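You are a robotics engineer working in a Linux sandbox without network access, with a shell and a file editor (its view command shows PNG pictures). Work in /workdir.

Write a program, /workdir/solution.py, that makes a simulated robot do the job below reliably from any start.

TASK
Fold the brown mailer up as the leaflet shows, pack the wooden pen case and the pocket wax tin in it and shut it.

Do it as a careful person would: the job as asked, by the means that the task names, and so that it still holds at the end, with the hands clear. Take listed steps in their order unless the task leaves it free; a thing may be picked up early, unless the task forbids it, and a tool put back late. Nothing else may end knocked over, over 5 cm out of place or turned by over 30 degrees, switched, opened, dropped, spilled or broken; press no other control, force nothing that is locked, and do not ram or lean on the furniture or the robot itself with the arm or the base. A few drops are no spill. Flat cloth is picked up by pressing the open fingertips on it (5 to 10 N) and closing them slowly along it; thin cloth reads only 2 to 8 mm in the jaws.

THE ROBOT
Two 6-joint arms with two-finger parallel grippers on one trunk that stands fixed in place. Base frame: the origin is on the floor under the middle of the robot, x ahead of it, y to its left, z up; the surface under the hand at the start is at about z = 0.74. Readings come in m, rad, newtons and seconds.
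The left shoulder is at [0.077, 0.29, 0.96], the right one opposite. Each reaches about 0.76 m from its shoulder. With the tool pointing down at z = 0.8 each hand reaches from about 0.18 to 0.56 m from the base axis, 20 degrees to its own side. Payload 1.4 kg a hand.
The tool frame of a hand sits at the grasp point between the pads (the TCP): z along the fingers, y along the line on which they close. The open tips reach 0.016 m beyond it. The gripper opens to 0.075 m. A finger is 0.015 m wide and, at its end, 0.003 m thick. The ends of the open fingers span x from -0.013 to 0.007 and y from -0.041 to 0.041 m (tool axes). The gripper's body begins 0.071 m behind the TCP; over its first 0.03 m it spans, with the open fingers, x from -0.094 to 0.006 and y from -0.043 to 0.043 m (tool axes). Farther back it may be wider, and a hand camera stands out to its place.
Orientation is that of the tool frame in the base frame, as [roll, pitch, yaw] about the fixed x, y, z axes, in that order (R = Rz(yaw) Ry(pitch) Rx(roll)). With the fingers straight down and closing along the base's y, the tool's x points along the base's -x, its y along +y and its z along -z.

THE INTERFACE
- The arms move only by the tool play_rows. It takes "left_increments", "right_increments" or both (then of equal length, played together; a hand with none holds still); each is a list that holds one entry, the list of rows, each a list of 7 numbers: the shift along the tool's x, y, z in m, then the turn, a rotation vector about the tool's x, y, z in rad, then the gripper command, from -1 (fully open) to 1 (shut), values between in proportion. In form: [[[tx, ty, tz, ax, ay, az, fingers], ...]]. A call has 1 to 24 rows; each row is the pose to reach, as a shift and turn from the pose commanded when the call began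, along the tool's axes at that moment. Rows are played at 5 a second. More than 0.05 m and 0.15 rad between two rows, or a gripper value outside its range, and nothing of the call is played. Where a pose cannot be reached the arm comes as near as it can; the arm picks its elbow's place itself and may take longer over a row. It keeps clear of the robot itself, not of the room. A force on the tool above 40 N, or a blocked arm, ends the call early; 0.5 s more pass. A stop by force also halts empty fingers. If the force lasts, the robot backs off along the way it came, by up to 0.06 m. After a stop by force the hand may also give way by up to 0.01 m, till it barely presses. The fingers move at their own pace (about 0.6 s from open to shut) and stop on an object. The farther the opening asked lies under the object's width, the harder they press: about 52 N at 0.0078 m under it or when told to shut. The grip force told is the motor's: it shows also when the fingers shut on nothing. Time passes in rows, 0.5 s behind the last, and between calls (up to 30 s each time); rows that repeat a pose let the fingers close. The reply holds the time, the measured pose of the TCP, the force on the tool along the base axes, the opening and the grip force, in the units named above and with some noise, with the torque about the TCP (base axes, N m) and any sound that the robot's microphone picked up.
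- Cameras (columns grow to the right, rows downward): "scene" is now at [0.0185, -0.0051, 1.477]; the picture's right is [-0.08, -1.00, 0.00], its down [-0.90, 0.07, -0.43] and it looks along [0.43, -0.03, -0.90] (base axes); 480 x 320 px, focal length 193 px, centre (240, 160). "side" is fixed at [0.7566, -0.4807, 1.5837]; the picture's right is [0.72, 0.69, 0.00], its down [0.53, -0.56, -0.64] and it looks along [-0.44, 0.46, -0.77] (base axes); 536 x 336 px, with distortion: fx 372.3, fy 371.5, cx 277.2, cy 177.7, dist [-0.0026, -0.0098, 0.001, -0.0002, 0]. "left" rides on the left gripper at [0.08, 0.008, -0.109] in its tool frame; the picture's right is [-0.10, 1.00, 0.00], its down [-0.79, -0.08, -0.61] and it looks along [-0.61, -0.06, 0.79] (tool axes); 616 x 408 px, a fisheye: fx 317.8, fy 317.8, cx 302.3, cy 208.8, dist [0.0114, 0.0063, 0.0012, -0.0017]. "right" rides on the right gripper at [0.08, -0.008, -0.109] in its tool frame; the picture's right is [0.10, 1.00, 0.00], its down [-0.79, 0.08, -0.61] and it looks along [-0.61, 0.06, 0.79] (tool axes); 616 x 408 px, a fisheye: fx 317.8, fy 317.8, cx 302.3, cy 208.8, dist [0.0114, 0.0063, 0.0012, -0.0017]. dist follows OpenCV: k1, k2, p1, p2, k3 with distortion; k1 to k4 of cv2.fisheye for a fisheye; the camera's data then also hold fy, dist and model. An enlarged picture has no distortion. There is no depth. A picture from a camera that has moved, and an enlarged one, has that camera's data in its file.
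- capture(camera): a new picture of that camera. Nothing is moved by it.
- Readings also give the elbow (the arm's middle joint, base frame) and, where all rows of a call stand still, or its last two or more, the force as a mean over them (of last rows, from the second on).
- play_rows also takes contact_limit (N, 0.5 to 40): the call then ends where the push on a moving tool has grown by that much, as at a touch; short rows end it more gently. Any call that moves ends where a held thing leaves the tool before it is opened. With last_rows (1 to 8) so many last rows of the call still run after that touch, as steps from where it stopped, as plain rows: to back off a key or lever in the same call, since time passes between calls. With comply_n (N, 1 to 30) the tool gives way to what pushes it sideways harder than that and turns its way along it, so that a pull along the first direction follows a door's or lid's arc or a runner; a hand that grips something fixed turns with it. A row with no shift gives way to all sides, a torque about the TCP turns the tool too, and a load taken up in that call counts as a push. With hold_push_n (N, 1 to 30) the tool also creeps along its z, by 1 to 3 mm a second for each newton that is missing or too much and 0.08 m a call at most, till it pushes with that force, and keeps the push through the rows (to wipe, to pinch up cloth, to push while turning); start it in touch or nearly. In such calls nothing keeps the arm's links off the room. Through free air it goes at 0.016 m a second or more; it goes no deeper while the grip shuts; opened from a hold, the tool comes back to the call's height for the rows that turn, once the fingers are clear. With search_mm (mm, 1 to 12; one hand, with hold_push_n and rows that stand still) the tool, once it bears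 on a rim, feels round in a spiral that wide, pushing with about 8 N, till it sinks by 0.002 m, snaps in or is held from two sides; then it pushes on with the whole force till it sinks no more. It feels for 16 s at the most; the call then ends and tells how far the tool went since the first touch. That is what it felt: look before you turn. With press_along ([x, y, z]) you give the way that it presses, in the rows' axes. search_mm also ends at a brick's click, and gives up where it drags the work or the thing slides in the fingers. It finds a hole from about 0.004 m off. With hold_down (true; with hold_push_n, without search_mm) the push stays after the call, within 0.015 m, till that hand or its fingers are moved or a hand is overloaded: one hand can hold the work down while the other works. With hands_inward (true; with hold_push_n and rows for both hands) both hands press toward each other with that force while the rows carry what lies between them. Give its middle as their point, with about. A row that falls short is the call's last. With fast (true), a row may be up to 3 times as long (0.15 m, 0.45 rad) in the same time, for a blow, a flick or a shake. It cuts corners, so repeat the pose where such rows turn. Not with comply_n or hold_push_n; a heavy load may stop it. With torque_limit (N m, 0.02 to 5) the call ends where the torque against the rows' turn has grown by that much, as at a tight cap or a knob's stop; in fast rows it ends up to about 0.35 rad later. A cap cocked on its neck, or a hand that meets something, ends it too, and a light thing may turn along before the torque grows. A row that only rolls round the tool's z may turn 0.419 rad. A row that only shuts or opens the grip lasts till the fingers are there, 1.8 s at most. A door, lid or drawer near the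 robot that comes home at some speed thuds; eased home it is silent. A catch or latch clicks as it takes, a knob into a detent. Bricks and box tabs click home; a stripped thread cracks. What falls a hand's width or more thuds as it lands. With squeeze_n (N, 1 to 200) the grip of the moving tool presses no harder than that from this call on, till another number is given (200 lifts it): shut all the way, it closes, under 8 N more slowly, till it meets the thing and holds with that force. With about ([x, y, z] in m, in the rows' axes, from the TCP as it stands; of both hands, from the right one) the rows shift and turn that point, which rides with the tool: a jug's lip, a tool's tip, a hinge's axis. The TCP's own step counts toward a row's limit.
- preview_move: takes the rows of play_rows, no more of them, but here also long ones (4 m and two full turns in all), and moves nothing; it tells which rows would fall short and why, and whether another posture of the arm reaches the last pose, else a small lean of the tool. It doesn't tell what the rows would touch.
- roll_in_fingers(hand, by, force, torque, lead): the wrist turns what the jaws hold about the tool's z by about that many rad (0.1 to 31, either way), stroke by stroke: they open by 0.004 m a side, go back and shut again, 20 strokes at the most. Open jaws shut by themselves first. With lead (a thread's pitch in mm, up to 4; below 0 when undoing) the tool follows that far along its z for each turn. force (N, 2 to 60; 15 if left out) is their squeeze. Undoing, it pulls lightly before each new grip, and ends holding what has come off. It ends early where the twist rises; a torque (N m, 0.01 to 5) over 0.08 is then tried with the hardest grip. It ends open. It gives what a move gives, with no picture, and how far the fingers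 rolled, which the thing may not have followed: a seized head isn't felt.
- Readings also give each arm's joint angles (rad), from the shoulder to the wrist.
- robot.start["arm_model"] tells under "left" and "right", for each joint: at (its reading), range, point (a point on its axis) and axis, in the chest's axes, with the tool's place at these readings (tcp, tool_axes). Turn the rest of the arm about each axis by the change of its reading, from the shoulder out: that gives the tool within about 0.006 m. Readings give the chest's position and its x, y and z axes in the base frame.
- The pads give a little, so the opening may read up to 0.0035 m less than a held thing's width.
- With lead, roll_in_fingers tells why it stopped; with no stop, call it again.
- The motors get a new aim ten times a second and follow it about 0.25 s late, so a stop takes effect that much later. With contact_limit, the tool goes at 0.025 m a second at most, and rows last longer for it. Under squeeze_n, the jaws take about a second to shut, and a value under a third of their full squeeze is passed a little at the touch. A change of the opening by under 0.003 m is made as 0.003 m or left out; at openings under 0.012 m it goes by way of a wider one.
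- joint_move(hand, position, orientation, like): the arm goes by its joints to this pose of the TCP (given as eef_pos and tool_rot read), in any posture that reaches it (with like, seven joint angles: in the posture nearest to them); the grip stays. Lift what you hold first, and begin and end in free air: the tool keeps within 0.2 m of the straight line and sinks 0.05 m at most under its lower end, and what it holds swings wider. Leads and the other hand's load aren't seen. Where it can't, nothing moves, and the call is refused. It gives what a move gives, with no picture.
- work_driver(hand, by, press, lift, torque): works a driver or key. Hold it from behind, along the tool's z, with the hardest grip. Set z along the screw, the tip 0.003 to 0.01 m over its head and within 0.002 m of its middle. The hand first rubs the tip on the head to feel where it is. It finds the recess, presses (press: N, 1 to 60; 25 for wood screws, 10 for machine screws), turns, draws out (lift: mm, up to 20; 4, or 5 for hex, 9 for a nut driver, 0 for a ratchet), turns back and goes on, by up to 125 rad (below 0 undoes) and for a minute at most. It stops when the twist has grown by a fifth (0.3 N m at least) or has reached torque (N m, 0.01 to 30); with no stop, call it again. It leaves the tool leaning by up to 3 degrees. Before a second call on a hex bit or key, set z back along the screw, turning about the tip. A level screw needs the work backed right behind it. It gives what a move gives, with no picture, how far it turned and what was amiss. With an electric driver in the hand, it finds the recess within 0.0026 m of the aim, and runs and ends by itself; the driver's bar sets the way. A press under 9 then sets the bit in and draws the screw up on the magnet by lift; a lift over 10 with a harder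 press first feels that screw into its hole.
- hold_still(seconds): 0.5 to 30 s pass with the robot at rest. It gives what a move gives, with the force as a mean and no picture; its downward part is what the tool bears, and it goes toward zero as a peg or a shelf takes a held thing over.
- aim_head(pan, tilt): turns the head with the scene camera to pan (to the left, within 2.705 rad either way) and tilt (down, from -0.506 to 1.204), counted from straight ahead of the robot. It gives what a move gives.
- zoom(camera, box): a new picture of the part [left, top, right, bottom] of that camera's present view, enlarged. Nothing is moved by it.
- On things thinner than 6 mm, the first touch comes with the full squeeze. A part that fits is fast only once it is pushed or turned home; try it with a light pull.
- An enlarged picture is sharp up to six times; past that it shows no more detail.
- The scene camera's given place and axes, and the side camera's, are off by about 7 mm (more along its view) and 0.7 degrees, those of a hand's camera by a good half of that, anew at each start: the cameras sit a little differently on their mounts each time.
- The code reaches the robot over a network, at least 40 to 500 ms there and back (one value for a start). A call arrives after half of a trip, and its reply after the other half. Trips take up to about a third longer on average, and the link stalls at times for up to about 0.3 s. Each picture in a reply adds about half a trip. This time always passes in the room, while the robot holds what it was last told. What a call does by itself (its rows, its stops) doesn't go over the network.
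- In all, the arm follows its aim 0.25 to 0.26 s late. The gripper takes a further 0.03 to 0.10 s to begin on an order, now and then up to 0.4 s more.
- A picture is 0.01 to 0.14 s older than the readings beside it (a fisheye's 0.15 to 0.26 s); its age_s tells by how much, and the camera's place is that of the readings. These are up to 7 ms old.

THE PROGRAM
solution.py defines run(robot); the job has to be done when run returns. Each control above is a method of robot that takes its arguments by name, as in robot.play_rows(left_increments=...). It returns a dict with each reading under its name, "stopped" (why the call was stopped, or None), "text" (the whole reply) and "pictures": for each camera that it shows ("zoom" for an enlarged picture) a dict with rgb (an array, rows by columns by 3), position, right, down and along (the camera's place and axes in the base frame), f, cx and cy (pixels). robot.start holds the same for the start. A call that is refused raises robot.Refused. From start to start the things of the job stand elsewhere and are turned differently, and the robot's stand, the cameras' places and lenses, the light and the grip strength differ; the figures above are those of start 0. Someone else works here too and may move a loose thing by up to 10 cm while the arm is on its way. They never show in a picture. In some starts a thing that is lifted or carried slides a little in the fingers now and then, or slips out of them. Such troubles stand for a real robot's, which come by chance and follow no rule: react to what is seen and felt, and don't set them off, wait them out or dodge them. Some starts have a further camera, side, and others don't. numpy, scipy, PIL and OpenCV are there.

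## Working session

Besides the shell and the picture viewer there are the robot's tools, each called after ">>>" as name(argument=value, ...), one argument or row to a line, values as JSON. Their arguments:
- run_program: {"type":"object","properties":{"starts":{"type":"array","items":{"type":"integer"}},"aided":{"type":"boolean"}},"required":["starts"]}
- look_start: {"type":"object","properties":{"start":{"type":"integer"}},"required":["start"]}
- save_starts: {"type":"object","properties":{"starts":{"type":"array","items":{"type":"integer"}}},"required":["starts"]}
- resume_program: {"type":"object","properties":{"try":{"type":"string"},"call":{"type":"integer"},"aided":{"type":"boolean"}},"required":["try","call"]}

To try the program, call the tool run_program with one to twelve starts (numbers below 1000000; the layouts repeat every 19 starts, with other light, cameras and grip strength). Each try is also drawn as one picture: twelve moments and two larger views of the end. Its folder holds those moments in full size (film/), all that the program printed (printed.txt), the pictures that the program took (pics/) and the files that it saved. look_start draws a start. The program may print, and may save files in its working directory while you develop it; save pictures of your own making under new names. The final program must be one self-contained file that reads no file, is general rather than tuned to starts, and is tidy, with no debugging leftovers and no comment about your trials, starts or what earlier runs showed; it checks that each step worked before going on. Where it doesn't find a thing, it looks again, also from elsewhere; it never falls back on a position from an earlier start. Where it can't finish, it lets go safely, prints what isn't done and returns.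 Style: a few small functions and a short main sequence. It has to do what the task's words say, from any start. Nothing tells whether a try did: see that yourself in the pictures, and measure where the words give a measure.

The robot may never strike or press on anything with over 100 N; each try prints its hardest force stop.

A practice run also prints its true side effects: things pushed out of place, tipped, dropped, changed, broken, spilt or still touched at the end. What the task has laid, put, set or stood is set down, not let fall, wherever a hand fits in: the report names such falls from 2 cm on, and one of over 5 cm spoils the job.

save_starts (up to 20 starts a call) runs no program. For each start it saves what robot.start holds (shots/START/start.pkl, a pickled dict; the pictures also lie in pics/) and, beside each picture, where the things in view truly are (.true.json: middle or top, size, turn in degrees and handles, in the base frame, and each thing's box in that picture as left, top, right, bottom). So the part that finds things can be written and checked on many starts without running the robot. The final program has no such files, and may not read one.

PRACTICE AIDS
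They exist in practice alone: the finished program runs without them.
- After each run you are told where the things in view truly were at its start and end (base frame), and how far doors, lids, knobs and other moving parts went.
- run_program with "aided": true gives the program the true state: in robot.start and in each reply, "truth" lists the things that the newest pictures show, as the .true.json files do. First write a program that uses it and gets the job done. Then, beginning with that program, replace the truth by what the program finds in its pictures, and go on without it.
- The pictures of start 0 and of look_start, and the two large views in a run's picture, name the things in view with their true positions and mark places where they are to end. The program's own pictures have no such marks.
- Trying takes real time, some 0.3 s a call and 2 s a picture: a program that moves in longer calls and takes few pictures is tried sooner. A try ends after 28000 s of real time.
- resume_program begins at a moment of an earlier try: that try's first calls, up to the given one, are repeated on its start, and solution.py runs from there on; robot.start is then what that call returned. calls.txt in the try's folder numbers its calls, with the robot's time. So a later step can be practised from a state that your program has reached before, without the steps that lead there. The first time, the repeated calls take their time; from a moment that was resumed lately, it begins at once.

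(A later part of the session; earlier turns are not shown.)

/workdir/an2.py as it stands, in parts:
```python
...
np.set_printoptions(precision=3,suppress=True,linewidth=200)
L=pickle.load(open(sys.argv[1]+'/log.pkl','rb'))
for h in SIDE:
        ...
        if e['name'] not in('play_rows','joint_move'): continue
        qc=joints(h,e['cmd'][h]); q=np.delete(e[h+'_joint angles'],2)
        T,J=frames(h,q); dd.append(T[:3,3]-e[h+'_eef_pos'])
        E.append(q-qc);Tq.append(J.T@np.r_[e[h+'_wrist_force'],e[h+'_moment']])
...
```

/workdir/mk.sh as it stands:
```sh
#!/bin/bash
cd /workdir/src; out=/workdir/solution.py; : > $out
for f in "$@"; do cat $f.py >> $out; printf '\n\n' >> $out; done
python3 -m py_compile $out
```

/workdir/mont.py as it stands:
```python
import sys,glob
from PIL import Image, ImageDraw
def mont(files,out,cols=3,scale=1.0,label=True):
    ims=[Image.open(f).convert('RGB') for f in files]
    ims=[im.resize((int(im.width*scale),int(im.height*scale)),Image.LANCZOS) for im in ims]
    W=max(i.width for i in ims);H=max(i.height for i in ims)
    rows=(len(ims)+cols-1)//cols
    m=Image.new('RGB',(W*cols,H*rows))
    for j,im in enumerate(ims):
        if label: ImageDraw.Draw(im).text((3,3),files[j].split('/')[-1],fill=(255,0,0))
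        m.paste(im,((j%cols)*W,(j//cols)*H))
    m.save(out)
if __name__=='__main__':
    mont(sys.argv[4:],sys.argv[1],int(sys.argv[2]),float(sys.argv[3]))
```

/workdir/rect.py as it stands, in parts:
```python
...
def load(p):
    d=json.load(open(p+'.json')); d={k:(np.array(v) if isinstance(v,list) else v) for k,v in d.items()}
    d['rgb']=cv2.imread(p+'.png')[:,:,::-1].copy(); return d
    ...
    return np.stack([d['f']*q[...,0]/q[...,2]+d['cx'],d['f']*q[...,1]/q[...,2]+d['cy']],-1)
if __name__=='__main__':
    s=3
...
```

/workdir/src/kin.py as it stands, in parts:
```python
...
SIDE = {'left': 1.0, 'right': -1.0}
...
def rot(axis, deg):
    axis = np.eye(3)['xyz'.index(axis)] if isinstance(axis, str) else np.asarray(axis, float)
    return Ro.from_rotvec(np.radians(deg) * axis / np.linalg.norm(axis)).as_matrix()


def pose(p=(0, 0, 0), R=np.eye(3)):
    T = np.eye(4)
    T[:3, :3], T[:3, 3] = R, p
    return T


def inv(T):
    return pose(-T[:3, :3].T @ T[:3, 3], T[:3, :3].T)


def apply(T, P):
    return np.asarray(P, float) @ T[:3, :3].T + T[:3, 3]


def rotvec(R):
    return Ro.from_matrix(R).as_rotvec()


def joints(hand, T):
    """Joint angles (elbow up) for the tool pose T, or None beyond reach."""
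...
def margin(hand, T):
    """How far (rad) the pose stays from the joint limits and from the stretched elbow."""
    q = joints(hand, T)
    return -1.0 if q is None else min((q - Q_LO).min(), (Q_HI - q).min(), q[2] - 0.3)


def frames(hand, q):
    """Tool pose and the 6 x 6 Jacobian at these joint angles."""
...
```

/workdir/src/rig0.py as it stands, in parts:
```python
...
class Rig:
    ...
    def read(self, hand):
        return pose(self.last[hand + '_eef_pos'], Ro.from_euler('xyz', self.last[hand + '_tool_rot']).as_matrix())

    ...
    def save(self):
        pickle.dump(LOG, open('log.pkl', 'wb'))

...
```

View /workdir/my/a.png

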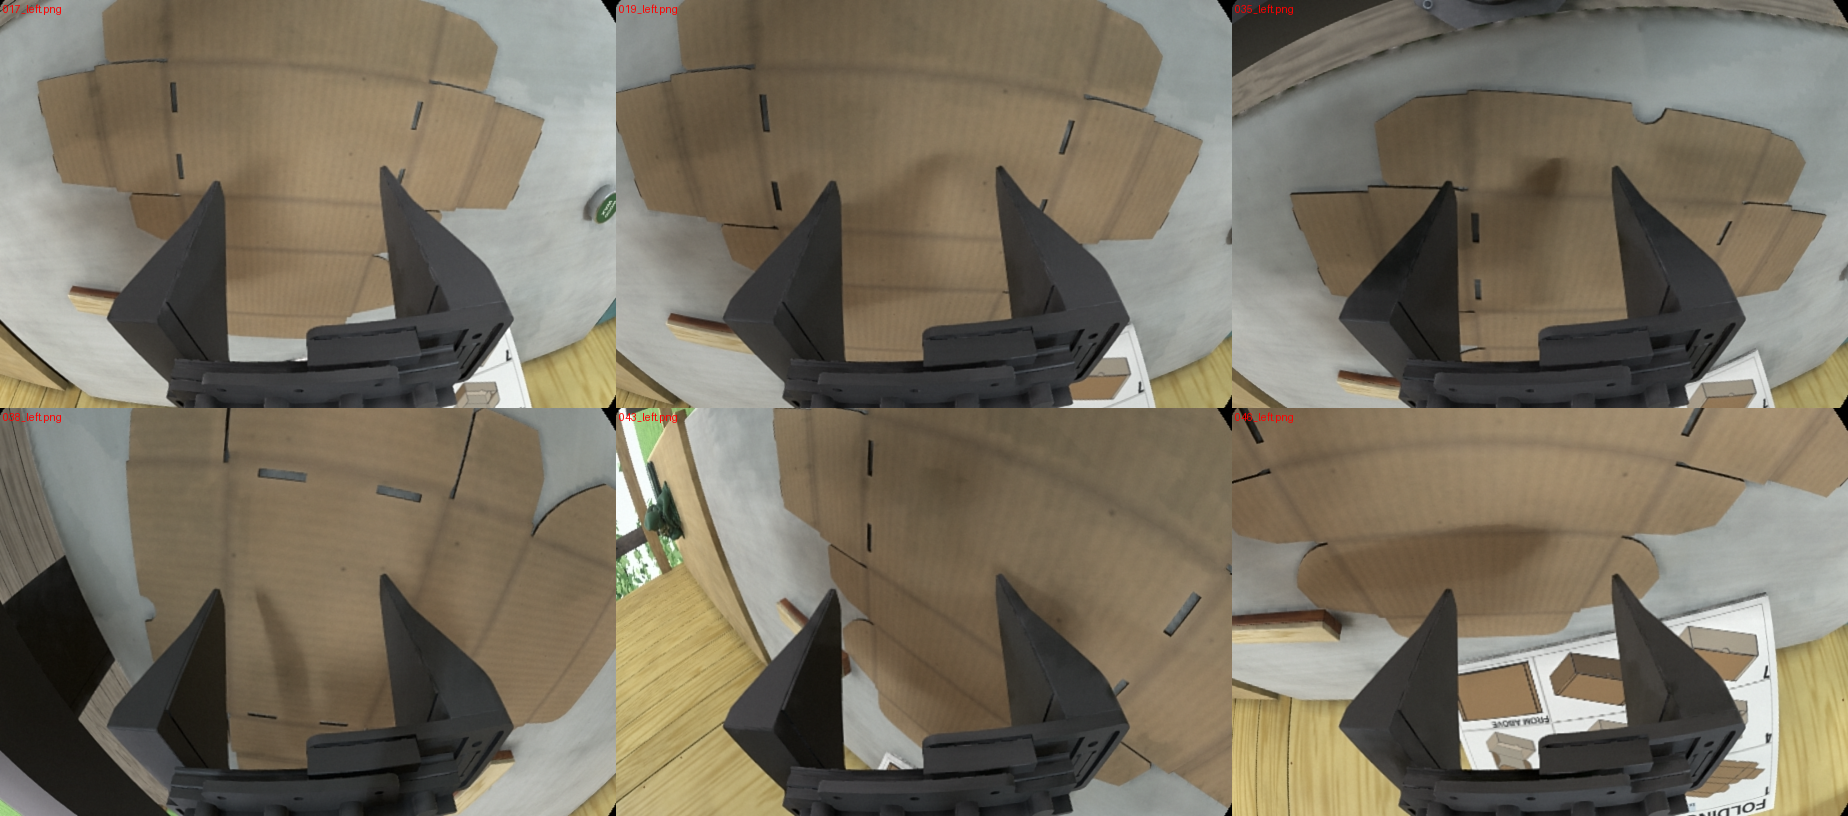

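```bash
cd /workdir; cat > src/cam.py <<'E'
import cv2


class View:
    """One picture with its camera: T is the camera's pose (x right, y down, z along)."""

    def __init__(self, pic):
        self.rgb = np.asarray(pic['rgb'], np.float32)
        axes = Ro.from_matrix(np.array([pic['right'], pic['down'], pic['along']]).T).as_matrix()
        self.T = pose(pic['position'], axes)
        self.f = np.array([pic['f'], pic.get('fy', pic['f'])])
        self.c = np.array([pic['cx'], pic['cy']]) - 0.5
        self.k = np.array(pic['dist']) if pic.get('model') == 'fisheye' else None

    def pixels(self, P, T=None):
        q = apply(inv(self.T if T is None else T), P)
        if self.k is None:
            return self.c + self.f * q[..., :2] / np.maximum(q[..., 2:], 1e-3)
        r = np.linalg.norm(q[..., :2], axis=-1, keepdims=True) + 1e-9
        a = np.arctan2(r, q[..., 2:])
        return self.c + self.f * q[..., :2] / r * a * np.polyval([*self.k[::-1], 1], a * a)

    def inside(self, uv, rim=2):
        h, w = self.rgb.shape[:2]
        return (uv[..., 0] > rim) & (uv[..., 0] < w - 1 - rim) & (uv[..., 1] > rim) & (uv[..., 1] < h - 1 - rim)

    def sample(self, uv):
        uv = uv.astype(np.float32)
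        return cv2.remap(self.rgb, uv[..., 0], uv[..., 1], cv2.INTER_LINEAR, borderMode=cv2.BORDER_REPLICATE)
E
cat > dev.py <<'E'
import sys,json,glob,pickle,os
for f in ('kin','cam'): exec(open(f'/workdir/src/{f}.py').read())
np.set_printoptions(precision=1,suppress=True,linewidth=200)
def loadpic(p):
    p=p.replace('.png','')
    d=json.load(open(p+'.json')); d['rgb']=cv2.imread(p+'.png')[:,:,::-1].copy(); return d
HALF=np.array([(0,-108.5),(5,-110),(9,-114),(10.5,-119),(98.5,-119),(98.5,-117.3),(126.5,-115.3),(151.5,-101),(151.5,-64),(148.5,-60.5),(151,-59),(163,-59),(163,-55),(228.6,-52),(228.6,52),(163,55),(163,59),(151,59),(148.5,60.5),(151.5,64),(151.5,101),(126.5,115.3),(98.5,117.3),(98.5,120),(91,120),(91,122),(97,123),(108,128),(120,138),(131,153),(142,169),(142,207),(91,224.5),(91,232),(85.3,232),(85.3,267),(83.8,274.5),(79.5,281),(73,285.5),(65.3,287),(0,287)])/1000
E
cat > an3.py <<'E'
exec(open('dev.py').read())
from scipy.optimize import least_squares
def samples(half,step=.004):
    P=[];N=[];I=[]
    for s in(1,-1):
      for i,(a,b) in enumerate(zip(half[:-1],half[1:])):
        L=np.linalg.norm(b-a)
        if L<.007: continue
        t=(b-a)/L
        for u in np.arange(.003,L-.002,step):
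            P.append((a+u*t)*[s,1]);N.append(np.array([t[1],-t[0]])*[s,1]);I.append(i)
    z=np.zeros((len(P),1))
    return np.c_[P,z+.0028],np.c_[N,z],np.array(I)
P,N,I=samples(HALF)
def edges(v,T,P,N,reach):
    uv=v.pixels(P,T);t=v.pixels(P+.001*np.cross(N,[0,0,1]),T)-uv
    n=t[:,::-1]*[1,-1];n/=np.linalg.norm(n,axis=1,keepdims=True)
    n*=np.sign(((v.pixels(P+.001*N,T)-uv)*n).sum(1))[:,None]
    s=np.arange(-reach-4,reach+8.1,.5)
    g=uv[:,None]+s[None,:,None]*n[:,None]
    tt=n[:,::-1]*[1,-1]
    c=sum(v.sample(g+k*tt[:,None]) for k in(-1,0,1))/3
    f=c[...,0]-c[...,2]
    d=f[:,6:-18]-f[:,10:-14]; ss=s[8:-16]
    ok=(c[:,24:,2]>1.15*c[:,:-24,2])
    d=d*ok
    k=np.clip(d.argmax(1),1,d.shape[1]-2);r=np.arange(len(P))
    a,b,cc=d[r,k-1],d[r,k],d[r,k+1]
    off=ss[k]+.5*np.clip((a-cc)/(2*(a-2*b+cc)-1e-6),-1,1)
    good=v.inside(uv,4)&(b>10)
    return uv+off[:,None]*n,n,good
def delta(x): return pose(x[:3],Ro.from_rotvec(x[3:6]).as_matrix())
def fit(v,T,sched=(40,25,12,6,3,3)):
    for reach in sched:
        e,n,g=edges(v,T,P,N,reach)
        fn=lambda x:((v.pixels(P[g],T@delta(x))-e[g])*n[g]).sum(1)
        r=least_squares(fn,np.zeros(6),loss='cauchy',f_scale=max(reach/6,.5),x_scale=[.01]*3+[.05]*3)
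        T=T@delta(r.x)
    res=np.full(len(P),np.nan);res[g]=fn(r.x)
    return T,res,e
if __name__=='__main__':
    d=sys.argv[1];L=pickle.load(open(d+'/log.pkl','rb'))
    M=pose([.35,.056,.74],rot('z',-103.6))
    files=sorted(glob.glob(d+'/pics/*_left.png')+glob.glob(d+'/pics/*_right.png'))[2:]
    caps=[i for i,e in enumerate(L) if e['tag']=='cal'];out=[];RES=[]
    for f,i in zip(files,caps):
        h='left' if 'left' in f else 'right'; e=L[i-1]
        v=View(loadpic(f));T,res,ed=fit(v,inv(M)@v.T)
        E=pose(e[h+'_eef_pos'],Ro.from_euler('xyz',e[h+'_tool_rot']).as_matrix())
        Et=M@T@inv(v.T)@E
        q=np.delete(e[h+'_joint angles'],2);dq=joints(h,Et)-joints(h,E)
        print(f[-13:-4],'n',(abs(res)<1).sum(),'med %.2f'%np.nanmedian(abs(res)),'dp',(Et-E)[:3,3]*1000,'dr',np.degrees(rotvec(Et[:3,:3]@E[:3,:3].T)),'dq',dq*1000)
        out.append((h,E,Et,q));RES.append(res)
        im=v.rgb.astype(np.uint8).copy()
        for p,r in zip(v.pixels(P,T),res):
            if v.inside(p): cv2.circle(im,tuple(np.round(p).astype(int)),1,(0,255,0) if abs(r)<1 else (255,0,0),-1)
        cv2.imwrite('my/f_'+f[-13:].strip('/s'),im[:,:,::-1])
    RES=np.array(RES);print([(int(i),round(float(np.nanmedian(RES[:,I==i])),1)) for i in np.unique(I)])
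    pickle.dump(out,open('my/cal.pkl','wb'))
E
python3 an3.py runs/003_start15; ls my
```

```text
/017_left n 192 med 0.15 dp [ 2.1  8.9 -1. ] dr [ 2.4  1.  -1.9] dq [ -8.4  27.1 -34.3  47.4  22.9 -40.5]
/019_left n 142 med 0.14 dp [ 2.2 10.2 -1. ] dr [ 2.6  1.5 -1.7] dq [-11.9  30.7 -41.8  59.3  21.9 -41.1]
/021_left n 128 med 0.24 dp [ 0.4  8.  -1.3] dr [ 2.5  1.6 -1.9] dq [ -5.3  31.7 -41.2  57.6  21.1 -36.7]
/023_left n 136 med 0.14 dp [ 3.9  9.2 -1.8] dr [ 2.4  1.1 -1.6] dq [-12.3  31.5 -42.4  51.1  21.9 -40.9]
/026_left n 137 med 0.15 dp [ 3.4  8.5 -1.8] dr [ 2.3  1.1 -1.7] dq [-10.4  31.3 -43.   51.3  21.  -40.4]
/028_left n 133 med 0.13 dp [ 2.4  8.5 -1.4] dr [ 2.5  1.2 -1.8] dq [ -8.5  30.7 -43.   54.9  21.8 -39.5]
/030_left n 136 med 0.16 dp [ 3.   8.5 -1.8] dr [ 2.4  1.1 -1.7] dq [ -9.8  31.6 -42.8  52.4  21.5 -39.9]
/033_left n 159 med 0.19 dp [ 1.9  4.8 -1.2] dr [ 1.9  0.9 -1.4] dq [ -1.1  29.  -44.1  44.8  21.8 -26.4]
/035_left n 178 med 0.19 dp [ 4.8 12.  -3.2] dr [ 3.   0.8 -2.1] dq [-16.6  30.4 -31.4  50.5  23.9 -51.3]
/038_left n 107 med 0.19 dp [ 3.5  6.4 -1. ] dr [ 2.7  0.7 -1.7] dq [ -4.3  29.5 -34.9  45.1  28.6 -31.8]
/041_left n 106 med 0.08 dp [-2.3  5.6 -1.4] dr [ 2.   1.8 -2.6] dq [ -0.1  28.3 -38.6  54.3  18.6 -44.7]
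/043_left n 127 med 0.14 dp [ 1.2  4.1 -6.9] dr [ 2.4  0.7 -0.8] dq [ -0.   25.8 -38.3  59.5  27.8 -30.9]
/046_left n 152 med 0.15 dp [ 2.   8.7 -5.4] dr [ 3.1  1.5 -1.2] dq [ -9.7  30.  -38.7  49.3  13.6 -40.7]
/048_left n 155 med 0.13 dp [ 5.4  5.  -6.4] dr [ 2.5  0.4 -0.8] dq [ -6.6  33.2 -49.2  68.   23.1 -42.2]
/051_left n 194 med 0.13 dp [ 3.7  8.  -2. ] dr [ 2.1  0.6 -2.1] dq [ -9.4  26.5 -32.2  36.8  20.6 -46.6]
055_right n 231 med 0.20 dp [ 0.5  0.3 -4.3] dr [ 1.4 -0.6 -2.1] dq [ -8.5 -16.9  43.3 -49.8 -12.1  28.7]
057_right n 153 med 0.20 dp [ 0.6  0.4 -3.6] dr [ 1.2 -0.4 -2.5] dq [ -8.4 -10.6  33.4 -41.7 -11.3  34.6]
059_right n 125 med 0.21 dp [-0.5 -0.1 -5.2] dr [ 1.4 -0.6 -2.1] dq [ -9.  -12.3  43.9 -54.7 -14.2  27.9]
061_right n 116 med 0.20 dp [ 1.1  0.9 -3.8] dr [ 1.3 -0.8 -2.5] dq [ -7.3 -12.1  36.6 -49.3  -8.6  36.2]
064_right n 147 med 0.25 dp [ 0.9  1.9 -3.4] dr [ 1.2 -0.6 -2.5] dq [ -5.1  -9.8  31.3 -44.   -9.3  38.8]
066_right n 122 med 0.30 dp [ 0.2  1.1 -3.8] dr [ 1.2 -1.  -2.4] dq [ -3.4 -16.2  43.  -54.   -4.2  39.2]
068_right n 122 med 0.29 dp [ 0.7  1.1 -3.9] dr [ 1.2 -1.  -2.5] dq [ -4.6 -14.6  40.7 -52.7  -4.8  39.9]
071_right n 148 med 0.26 dp [ 3.   0.1 -2.8] dr [ 1.5 -1.1 -2.7] dq [-11.9 -15.5  37.8 -51.8 -12.7  34.9]
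073_right n 165 med 0.26 dp [ 0.1 -0.3 -6. ] dr [ 1.3  0.2 -2.1] dq [-10.9  -3.5  35.7 -48.7 -16.9  25. ]
076_right n 155 med 0.37 dp [-3.7  3.  -6.1] dr [ 1.6 -0.6 -2.6] dq [  1.9  -8.   36.8 -55.7 -15.6  47.6]
079_right n 97 med 0.10 dp [-0.3 -2.2 -3.9] dr [ 1.5 -0.8 -1.6] dq [-13.7 -16.4  48.5 -57.3 -16.5  14.6]
081_right n 163 med 0.12 dp [-1.7  0.3  1.4] dr [ 0.8  0.2 -1.5] dq [ -2.1 -14.4  32.8 -43.1  -5.   36.2]
084_right n 139 med 0.18 dp [ 3.7 -1.8 -0.7] dr [ 2.3 -0.6 -1.4] dq [-16.7  -9.   26.4 -43.2 -20.7  19.3]
086_right n 199 med 0.25 dp [0.6 5.9 3.3] dr [ 1.1  0.3 -1.2] dq [  8.5  -3.9   2.5 -28.7  -3.9  42.9]
089_right n 222 med 0.16 dp [ 1.3  1.5 -3.9] dr [ 1.6 -0.9 -2.1] dq [ -6.6 -17.5  42.8 -54.7 -10.8  29.9]
[(3, -0.0), (5, 0.5), (6, 0.3), (7, -0.1), (10, -0.2), (12, -0.1), (13, -0.1), (14, -0.0), (16, -0.2), (19, 0.0), (20, 0.0), (21, 0.1), (23, 0.8), (26, -0.2), (27, -0.3), (28, -0.5), (29, -0.4), (30, 0.1), (31, -0.0), (32, 0.3), (34, -0.1), (35, 0.1), (36, 0.2), (37, 0.3), (38, 0.1), (39, -0.0)]
a.png
b.png
cal.pkl
f_017_left.png
f_019_left.png
f_021_left.png
f_023_left.png
f_026_left.png
f_028_left.png
f_030_left.png
f_033_left.png
f_035_left.png
f_038_left.png
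f_041_left.png
f_043_left.png
f_046_left.png
f_048_left.png
f_051_left.png
f_055_right.png
f_057_right.png
f_059_right.png
f_061_right.png
f_064_right.png
f_066_right.png
f_068_right.png
f_071_right.png
f_073_right.png
f_076_right.png
f_079_right.png
f_081_right.png
f_084_right.png
f_086_right.png
f_089_right.png
rect.png
s0.png
scene_0.png
scene_10.png
```

```bash
cd /workdir; cat > an4.py <<'E'
exec(open('dev.py').read())
from scipy.optimize import least_squares
def delta(x): return pose(x[:3],Ro.from_rotvec(x[3:6]).as_matrix())
D=pickle.load(open('my/cal.pkl','rb'))
L=pickle.load(open('runs/003_start15/log.pkl','rb'))
caps=[L[i-1] for i,e in enumerate(L) if e['tag']=='cal']
CAM=lambda h:pose([.08,.008*SIDE[h],-.109])
for mode in (0,1):
  def res(x,show=False):
    out=[];W=pose([x[0]+.35,x[1]+.056,0],rot('z',np.degrees(x[2])))@pose([-.35,-.056,0])
    for (h,E,Et,q),e in zip(D,caps):
        p=x[3:21] if h=='left' else x[21:]
        q=joints(h,E);err=q-joints(h,e['cmd'][h])
        A=frames(h,q+p[:6]+(p[12:18]*np.tanh(err/np.array([5,15,12,15,15,20])*1000) if mode else 0))[0]
        B=W@Et@CAM(h)@inv(delta(p[6:12]))@inv(CAM(h))
        r=np.r_[(A-B)[:3,3]*1000,rotvec(A[:3,:3]@B[:3,:3].T)*150]
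        if show: print(h,r)
        out+=list(r)
    for p in(x[3:21],x[21:]): out+=list(p[6:9]/.003)+list(p[9:12]/.006)+list(p[12:]/.01)+list(p[:6]/.05)
    return np.array(out)
  r=least_squares(res,np.zeros(39),loss='soft_l1',x_scale=.01);rr=res(r.x,mode==1)
  print(r.x[:3]*1000,'\n',r.x[3:21]*1000,'\n',r.x[21:]*1000, rr[:180].reshape(-1,6).std(0))
E
python3 an4.py; python3 - <<'E'
from PIL import Image
m=Image.new('RGB',(1600,800))
for i in range(8):
  for j,h in enumerate(('left','right')):
    m.paste(Image.open(f'/workdir/shots/{i}/pics/000_{h}.png').crop((200,140,400,240)).resize((400,200),Image.LANCZOS),((i%4)*400,(i//4)*200+j*400))
m.save('/workdir/my/a.png')
E
```

```text
[-5.2 10.  27.1] 
 [-20.6  -2.7  17.1  25.4  20.7 -25.1   0.2   1.4  -0.3  -2.3   1.9  -0.3   0.   -0.   -0.    0.   -0.    0. ] 
 [ 21.4 -13.4  15.3 -27.5 -15.2  33.4  -2.9  -0.8   5.5   3.7  -0.9   0.8   0.    0.    0.    0.    0.    0. ] [1.1 0.9 0.7 0.6 0.6 0.7]
left [ 1.4 -0.6 -0.3 -0.3  0.1 -0.4]
left [-0.2 -1.  -0.2 -0.3 -0.3 -0.6]
left [ 0.  -0.1 -0.1  0.  -0.3  0.3]
left [-0.4  0.2  0.3 -0.1  0.1 -0.4]
left [-0.4 -0.1  0.1 -0.  -0.1 -0.3]
left [ 0.   0.8 -0.   0.   0.1 -0. ]
left [-0.1 -0.1  0.2 -0.2 -0.2 -0.3]
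left [-0.4  0.4 -0.4  0.6  0.9 -0.4]
left [-0.8 -0.8  1.4 -0.6  0.   0. ]
left [ 0.7  0.3  0.4 -0.1  0.7 -0.1]
left [ 0.2  0.8 -1.   0.7  0.1  0.7]
left [-0.5  0.1 -0.3 -0.3  0.6 -0.3]
left [ 1.1 -0.3  0.8 -0.4 -0.9  0.4]
left [-0.7 -0.2 -0.6 -0.6 -0.2  0.7]
left [0.8 0.5 0.1 0.5 0.7 0.6]
right [-0.1  0.   0.2 -0.  -0.  -0.2]
right [-0.1 -0.1  0.1  0.3 -0.3  0.6]
right [ 0.4  0.2  0.5 -0.6  0.3 -0.7]
right [-0.  -0.1 -0.3  0.5  0.1  0.7]
right [ 0.5 -0.9 -0.4  0.8 -0.4  0.7]
right [ 0.4 -0.8  0.2  0.6  1.1  0.5]
right [ 0.5 -0.2 -0.2  0.9  0.6  0.8]
right [-0.9 -0.  -0.9 -0.1  0.   0.7]
right [-0.9  1.2  1.3 -0.2 -0.7 -0.4]
right [ 0.6  0.   0.4 -0.6 -0.   0.5]
right [-0.4  0.1 -0.1 -0.9  0.8 -1.5]
right [ 1.   0.9 -1.   0.9  0.6 -0.1]
right [-0.3  1.4  1.3  0.  -1.  -1.1]
right [-2.4 -1.  -1.4  1.3 -0.4 -1.1]
right [ 0.3 -0.3 -0.   0.   0.1 -0.3]
[-3.2  8.9 26.7] 
 [-22.2   6.    5.9  27.7  22.3 -25.8   0.5   0.9  -1.   -2.2   1.6  -0.1   3.9   1.1  -0.5   3.6   3.7   6.1] 
 [ 16.6  -7.3   9.2 -27.9 -15.3  29.4  -2.7  -1.    4.5   3.3   0.    0.9   0.1   2.1   1.8   4.9  -1.6   2. ] [0.7 0.6 0.7 0.5 0.5 0.6]
```

View /workdir/my/a.png

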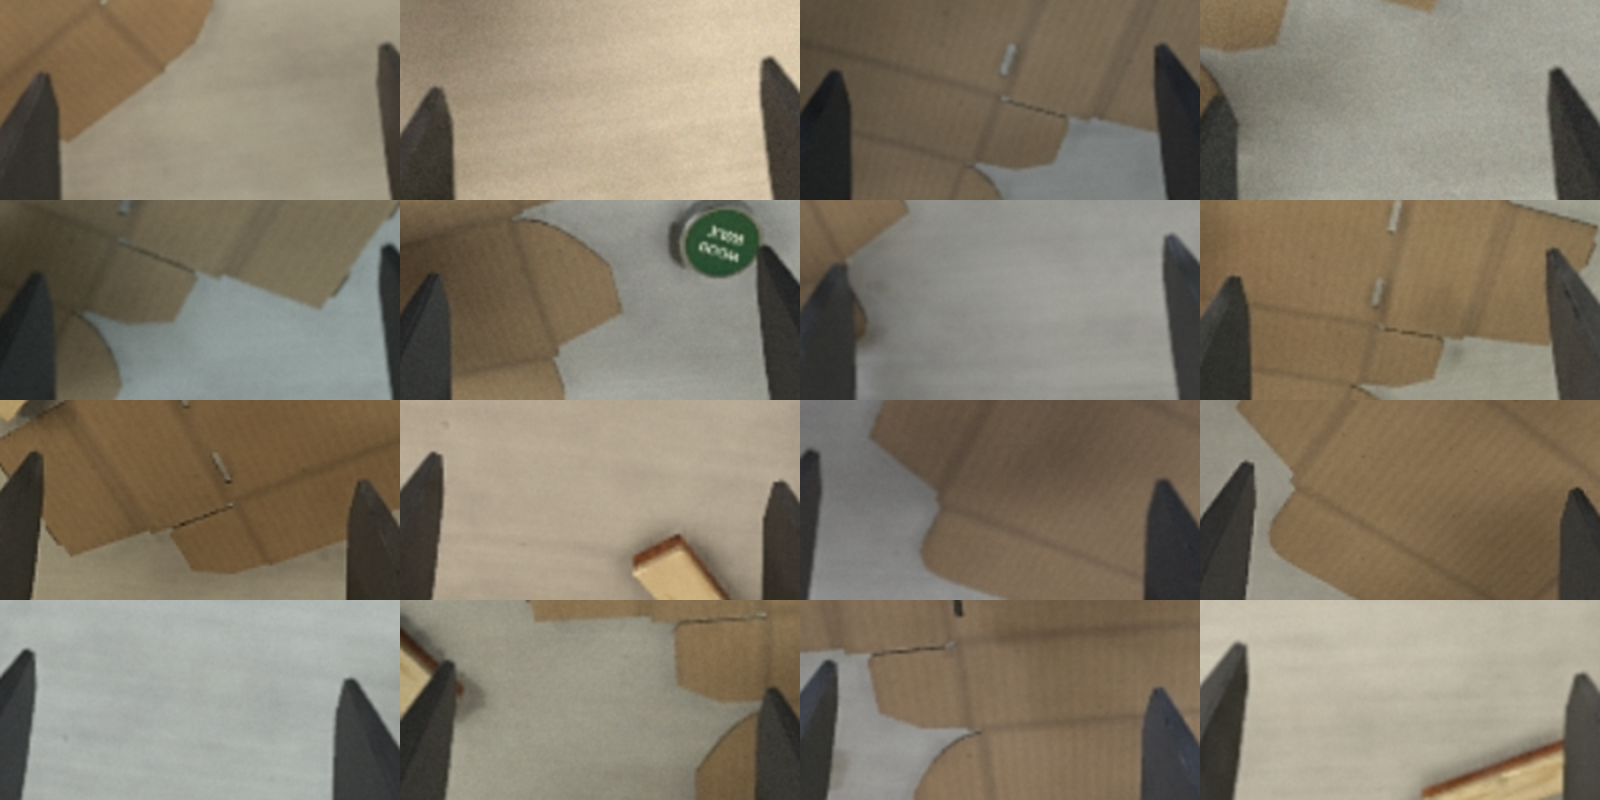

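```bash
cd /workdir
cat > an2.py <<'E'
exec(open('dev.py').read())
np.set_printoptions(precision=2)
L=pickle.load(open(sys.argv[1]+'/log.pkl','rb'))
for h in SIDE:
    A=[];b=[]
    for e in L[2:]:
        if e['name'] not in('play_rows','joint_move'): continue
        qc=joints(h,e['cmd'][h]); q=np.delete(e[h+'_joint angles'],2)
        T,J=frames(h,q); Ji=np.linalg.inv(J.T)
        A.append(np.c_[Ji*(q-qc),Ji]);b.append(np.r_[e[h+'_wrist_force'],e[h+'_moment']])
    A=np.array(A);b=np.array(b)
    for sl in (slice(0,3),slice(3,6)):
        a=A[:,sl].reshape(-1,12);bb=b[:,sl].ravel();x=np.linalg.lstsq(a,bb,rcond=None)[0];print(h,x,np.std(a@x-bb),np.std(bb))
E
python3 an2.py runs/003_start15
```

```text
left [  22.87   27.46   31.96    1.43 -443.16    2.01   10.14  -14.74  -14.61  -14.74   -6.31  -10.2 ] 0.7584637899214413 2.193640851457956
left [-15.01  -0.79   1.79   0.95   2.5    2.33   0.22   0.     0.12   0.12  -0.11   0.03] 0.03356837823466725 0.055980703490017984
right [12.4  38.92 34.44 -2.71 62.6  -0.26 -3.4   1.96  1.88  1.96  0.28  3.54] 0.7208437393355844 2.788715964094419
right [-4.39 -0.63  1.19  0.36  1.6   0.7  -0.22 -0.02 -0.08 -0.04  0.08 -0.01] 0.03172781809864571 0.05001740095012148
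```

```bash
cd /workdir; cat > src/rig1.py <<'E'
import pickle, time
DOWN = np.diag([-1.0, 1.0, -1.0])
DEAD = np.array([7, 22, 17, 18, 16, 22]) / 1000
SAG = np.array([0, 4, 3, 0, 0, 0]) / 1000
LOG = []
OUT = open('out.txt', 'w', buffering=1)
np.set_printoptions(precision=1, suppress=True, linewidth=200)


def note(*a):
    print(*a, file=OUT)


def between(A, B, u):
    return pose(A[:3, 3] + u * (B[:3, 3] - A[:3, 3]),
                A[:3, :3] @ Ro.from_rotvec(u * rotvec(A[:3, :3].T @ B[:3, :3])).as_matrix())


def gap(A, B):
    return np.linalg.norm(B[:3, 3] - A[:3, 3]), np.linalg.norm(rotvec(A[:3, :3].T @ B[:3, :3]))


class Rig:
    def __init__(self, robot):
        self.robot, self.last = robot, robot.start
        self.off = {h: np.zeros(6) for h in SIDE}
        self.cmd = {h: self.read(h) for h in SIDE}
        self.aim = dict(self.cmd)
        self.lead = {h: np.zeros(6) for h in SIDE}
        self.trim = {h: np.zeros(6) for h in SIDE}
        self.width = {h: 0.075 for h in SIDE}
        self.n = 0
        self.M = np.eye(4)

    def read(self, hand):
        return pose(self.last[hand + '_eef_pos'], Ro.from_euler('xyz', self.last[hand + '_tool_rot']).as_matrix())

    def true(self, h):
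        return frames(h, joints(h, self.read(h)) + self.off[h])[0]

    def call(self, name, tag='', **kw):
        r = getattr(self.robot, name)(**kw)
        self.n += 1
        if 'left_eef_pos' in r:
            self.last = r
        e = {k: v for k, v in r.items() if k != 'pictures'}
        e.update(n=self.n, name=name, tag=tag, cmd=dict(self.cmd), aim=dict(self.aim), lead=dict(self.lead))
        LOG.append(e)
        return r

    def save(self, name=None):
        pickle.dump(LOG, open('log.pkl', 'wb'))
        if name:
            pickle.dump({k: v for k, v in vars(self).items() if k not in ('robot', 'last')}, open(f'state_{name}.pkl', 'wb'))
            note('STATE', name, 'call', self.n)

    def load(self, path):
        vars(self).update(pickle.load(open(path, 'rb')))

    def commands(self, h, path):
        out, q0 = [], joints(h, self.aim[h])
        A = self.cmd[h]
        for T, w in path:
            q = joints(h, T)
            self.lead[h] = np.clip(self.lead[h] + (q - q0) / 0.002, -1, 1)
            B = frames(h, q - self.off[h] + self.lead[h] * DEAD - SAG + self.trim[h])[0]
            d, a = gap(A, B)
            n = int(max(d / 0.049, a / 0.148)) + 1
            out.append([(between(A, B, (k + 1) / n), w) for k in range(n)])
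            A, q0, self.aim[h] = B, q, T
        return out

    def play(self, paths, tag='', **kw):
        n = max(map(len, paths.values()))
        groups = {h: self.commands(h, (p + [p[-1]] * n)[:n]) for h, p in paths.items()}
        rows = {h: [] for h in paths}
        for i in range(n):
            k = max(len(g[i]) for g in groups.values())
            for h in rows:
                rows[h] += (groups[h][i] + [groups[h][i][-1]] * k)[:k]
        return self.send(rows, tag, **kw)

    def send(self, rows, tag='', **kw):
        for i in range(0, max(map(len, rows.values())), 24):
            args = {}
            for h, path in rows.items():
                part, back = path[i:i + 24], inv(self.cmd[h])
                args[h + '_increments'] = [[[*map(float, (back @ T)[:3, 3]), *map(float, rotvec((back @ T)[:3, :3])),
                                             float(np.clip(1 - w / 0.0375, -1, 1))] for T, w in part]]
                self.cmd[h], self.width[h] = part[-1]
            r = self.call('play_rows', tag, **args, **kw)
            if r['stopped']:
                note('stopped', r['stopped'])
                break
        return r

    def line(self, h, goals, step=0.03, width=None):
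        A, out = self.aim[h], []
        w = self.width[h] if width is None else width
        for B in goals:
            d, a = gap(A, B)
            n = int(max(d / step, a / min(0.13, step * 8))) + 1
            out += [(between(A, B, (k + 1) / n), w) for k in range(n)]
            A = B
        return out

    def go(self, h, *goals, step=0.03, width=None, tag='', **kw):
        return self.play({h: self.line(h, goals, step, width=width)}, tag, **kw)

    def jump(self, h, T, tag=''):
        self.cmd[h] = T
        self.aim[h] = frames(h, joints(h, T) + self.off[h])[0]
        return self.call('joint_move', tag, hand=h, position=[*map(float, T[:3, 3])],
                         orientation=[*map(float, Ro.from_matrix(T[:3, :3]).as_euler('xyz'))])

    def show(self, h, tag=''):
        T = self.true(h)
        tip = apply(inv(self.M) @ T, [0, 0, 0.016]) * 1000
        note(self.n, tag, h[0], 'tip', tip, 'err', (inv(self.M) @ (T - self.aim[h]))[:3, 3] * 1000, 'dq', (joints(h, self.read(h)) - joints(h, self.cmd[h])) * 1000,
             'F', self.last[h + '_wrist_force'], 'w', self.last[h + '_width'], self.angles())

    def angles(self, r=None):
        tr = (r or self.last).get('truth') or []
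        short = lambda n: ''.join(w[0] for w in n.split()[2:]) if n.split()[-1] != 'lid' else 'lid'
        s = ' '.join('%s=%.0f' % (short(t['name']), t['now']) for t in tr if 'now' in t and abs(t['now']) > .5)
        return s + ''.join(' @%s %s t%s' % (t['centre'], t['yaw'], t['tilt']) for t in tr if t['name'] == 'brown mailer')

    def peek(self, p=(0, 0, 0), half=60):
        c = self.scene
        v = View(c); u = v.pixels(apply(self.M, p))
        r = self.call('zoom', camera='scene', box=[int(u[0] - half), int(u[1] - half / 1.5), int(u[0] + half), int(u[1] + half / 1.5)])
        note(self.n, 'peek', self.angles(r))
        return r

    def at(self, x, y, z, R, tip=(0, 0, 0.016)):
        """Tool pose with the tip at x,y,z (mm) in the mailer's frame; R in the mailer's frame."""
        return self.M @ pose(np.array([x, y, z]) / 1000, R) @ pose(-np.array(tip))
# tool down with its camera toward the front wall (-Y)
FRONT = rot('z', 90) @ DOWN
E
cat > src/e2.py <<'E'
def run(robot):
    g = Rig(robot)
    g.off = {'left': np.array([-20.6, -2.7, 17.1, 25.4, 20.7, -25.1]) / 1000, 'right': np.array([21.4, -13.4, 15.3, -27.5, -15.2, 33.4]) / 1000}
    g.M = pose([.35 - .0052, .056 + .010, .74], rot('z', -103.6 + 1.55))
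    g.jump('left', pose([.30, .35, .95], DOWN)); g.jump('right', pose([.30, -.35, .95], DOWN))
    g.call('aim_head', pan=0, tilt=1.15)
    g.scene = g.call('capture', camera='scene')['pictures']['scene']
    v = View(g.scene)
    # gripper shape, seen square on
    p = np.array([.30, -0.02, 1.0]); d = p - v.T[:3, 3]; d /= np.linalg.norm(d)
    z = np.cross(d, [1, 0, 0]); z /= np.linalg.norm(z); z *= np.sign(z[1])
    for x, w in ((np.cross(d, z), 0.0), (d, 0.075), (d, 0.0)):
        x = x * (-np.sign(x[0]) if abs(x[0]) > .7 else 1)
        T = pose(p, np.array([x, np.cross(z, x), z]).T)
        note(joints('right', T))
        if margin('right', T) < 0: T = T @ pose(R=rot('z', 180))
        g.go('right', T, width=w); g.show('right')
        u = v.pixels(apply(T, [-.02, 0, -.04]))
        g.call('zoom', camera='scene', box=[int(u[0] - 48), int(u[1] - 32), int(u[0] + 48), int(u[1] + 32)], tag='shape')
    g.go('right', pose([.30, -.25, .90], DOWN))
    g.save('a')
    R = rot('y', -35) @ FRONT
    g.go('left', g.at(-50, 10, 60, R), width=0); g.show('left')
    for z in (30, 15, 8, 3, -2, -7, -12, -17, -22):
        g.go('left', g.at(-50, 10, z, R), step=.005, tag='press'); g.show('left', z)
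    g.peek()
    g.save('b')
    R = rot('y', 20) @ rot('x', 15) @ FRONT
    g.go('right', g.at(40, -135, 80, R), g.at(40, -135, 30, R), width=0); g.show('right')
    for z in (15, 5, 0, -5, -10):
        g.go('right', g.at(40, -135, z, R), step=.005, tag='press'); g.show('right', z)
    g.save('c')
    for y in (-130, -125, -120, -115, -110, -105):
        g.go('right', g.at(40, y, -8, R), step=.003, tag='push'); g.show('right', y)
    g.call('capture', camera='right'); g.peek()
    g.save('d')
    for z in (0, 5, 10, 15, 20, 30):
        g.go('right', g.at(40, -105 + z / 5, z, R), step=.003, tag='lift'); g.show('right', z); g.peek()
    g.call('capture', camera='right')
    g.save('e')
E
./mk.sh kin cam rig1 e2; cat > last.sh <<'E'
#!/bin/bash
cd /workdir; d=$(ls -d runs/* | sort -V | tail -1); echo $d; cat $d/out.txt; ls $d/pics | grep png | tr '\n' ' '
E
chmod +x last.sh
```

```text
(no output)
```

>>> run_program(
  starts=[15],
  aided=true,
)

```text
start 15: the program ran to its end; ended at 66 s after 49 calls; force stops 0; side effects: order box is still touched; picture: runs/004_start15/film.png
truly, at the start (base frame, m): brown mailer middle [0.35, 0.056, 0.741], turned -104.0 degrees; wooden pen case middle [0.527, -0.205, 0.749], turned 79.0 degrees; brown mailer inside top [0.353, 0.055, 0.743], turned -104.0 degrees; pocket wax tin middle [0.469, 0.436, 0.749], turned -19.0 degrees; brown mailer right inner wall middle [0.303, -0.137, 0.741], turned to 0.0 degrees (shut 90.0, open 0.0); brown mailer right wall top middle [0.311, -0.105, 0.741], turned to 0.0 degrees (shut 90.0, open 0.0); brown mailer left inner wall middle [0.396, 0.249, 0.741], turned to 0.0 degrees (shut 90.0, open 0.0); brown mailer left front ear middle [0.294, 0.196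, 0.741], turned to -0.0 degrees (shut 90.0, open 0.0); brown mailer right outer wall middle [0.319, -0.072, 0.741], turned to -0.0 degrees (shut 90.0, open 0.0); brown mailer left wall top middle [0.388, 0.217, 0.741], turned to 0.0 degrees (shut 90.0, open 0.0); brown mailer right back ear middle [0.405, -0.084, 0.741], turned to 0.0 degrees (shut 90.0, open 0.0); brown mailer left outer wall middle [0.38, 0.184, 0.741], turned to -0.0 degrees (shut 90.0, open 0.0); brown mailer right front ear middle [0.236, -0.043, 0.741], turned to -0.0 degrees (shut 90.0, open 0.0); brown mailer right lid wing middle [0.493, -0.094, 0.741], turned to 0.0 degrees (shut 90.0, open 0.0)
truly, at the end (base frame, m): brown mailer middle [0.349, 0.046, 0.741], turned -103.0 degrees; wooden pen case middle [0.527, -0.205, 0.749], turned 79.0 degrees; brown mailer inside top [0.352, 0.045, 0.743], turned -103.0 degrees; pocket wax tin middle [0.469, 0.436, 0.749], turned -19.0 degrees; brown mailer left outer wall middle [0.378, 0.174, 0.742], turned to 0.0 degrees (shut 90.0, open 0.0); brown mailer left back ear middle [0.461, 0.146, 0.742], turned to 0.0 degrees (shut 90.0, open 0.0); brown mailer back wall middle [0.434, 0.026, 0.741], turned to 0.0 degrees (shut 90.0, open 0.0); brown mailer front wall middle [0.263, 0.066, 0.742], turned to 0.0 degrees (shut 90.0, open 0.0); brown mailer left wall top middle [0.386, 0.207, 0.742], turned to -0.0 degrees (shut 90.0, open 0.0); brown mailer left front ear middle [0.292, 0.186, 0.742], turned to 0.0 degrees (shut 90.0, open 0.0); brown mailer right front ear middle [0.236, -0.054, 0.742], turned to 0.0 degrees (shut 90.0, open 0.0); brown mailer left inner wall middle [0.394, 0.24, 0.742], turned to -0.0 degrees (shut 90.0, open 0.0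); brown mailer left lid wing middle [0.545, 0.116, 0.742], turned to 0.0 degrees (shut 90.0, open 0.0); brown mailer lid middle [0.518, 0.007, 0.741], turned to 0.0 degrees (shut 90.0, open 0.0); brown mailer right outer wall middle [0.319, -0.082, 0.742], turned to 0.0 degrees (shut 90.0, open 0.0); brown mailer right wall top middle [0.311, -0.115, 0.742], turned to -0.0 degrees (shut 90.0, open 0.0)
truly, parts that move: brown mailer right inner wall turns from 90 (shut) to 0 (open) degrees: 0 at the start, 0 to 0 on the way, 0 at the end; brown mailer right wall top turns from 90 (shut) to 0 (open) degrees: 0 at the start, 0 to 0 on the way, -0 at the end; brown mailer left inner wall turns from 90 (shut) to 0 (open) degrees: 0 at the start, 0 to 0 on the way, -0 at the end; brown mailer left front ear turns from 90 (shut) to 0 (open) degrees: -0 at the start, -0 to -0 on the way, 0 at the end; brown mailer right outer wall turns from 90 (shut) to 0 (open) degrees: -0 at the start, -0 to -0 on the way, 0 at the end; brown mailer left wall top turns from 90 (shut) to 0 (open) degrees: 0 at the start, 0 to 0 on the way, -0 at the end; brown mailer right back ear turns from 90 (shut) to 0 (open) degrees: 0 at the start, 0 to 0 on the way, 0 at the end; brown mailer left outer wall turns from 90 (shut) to 0 (open) degrees: -0 at the start, -0 to -0 on the way, 0 at the end
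```

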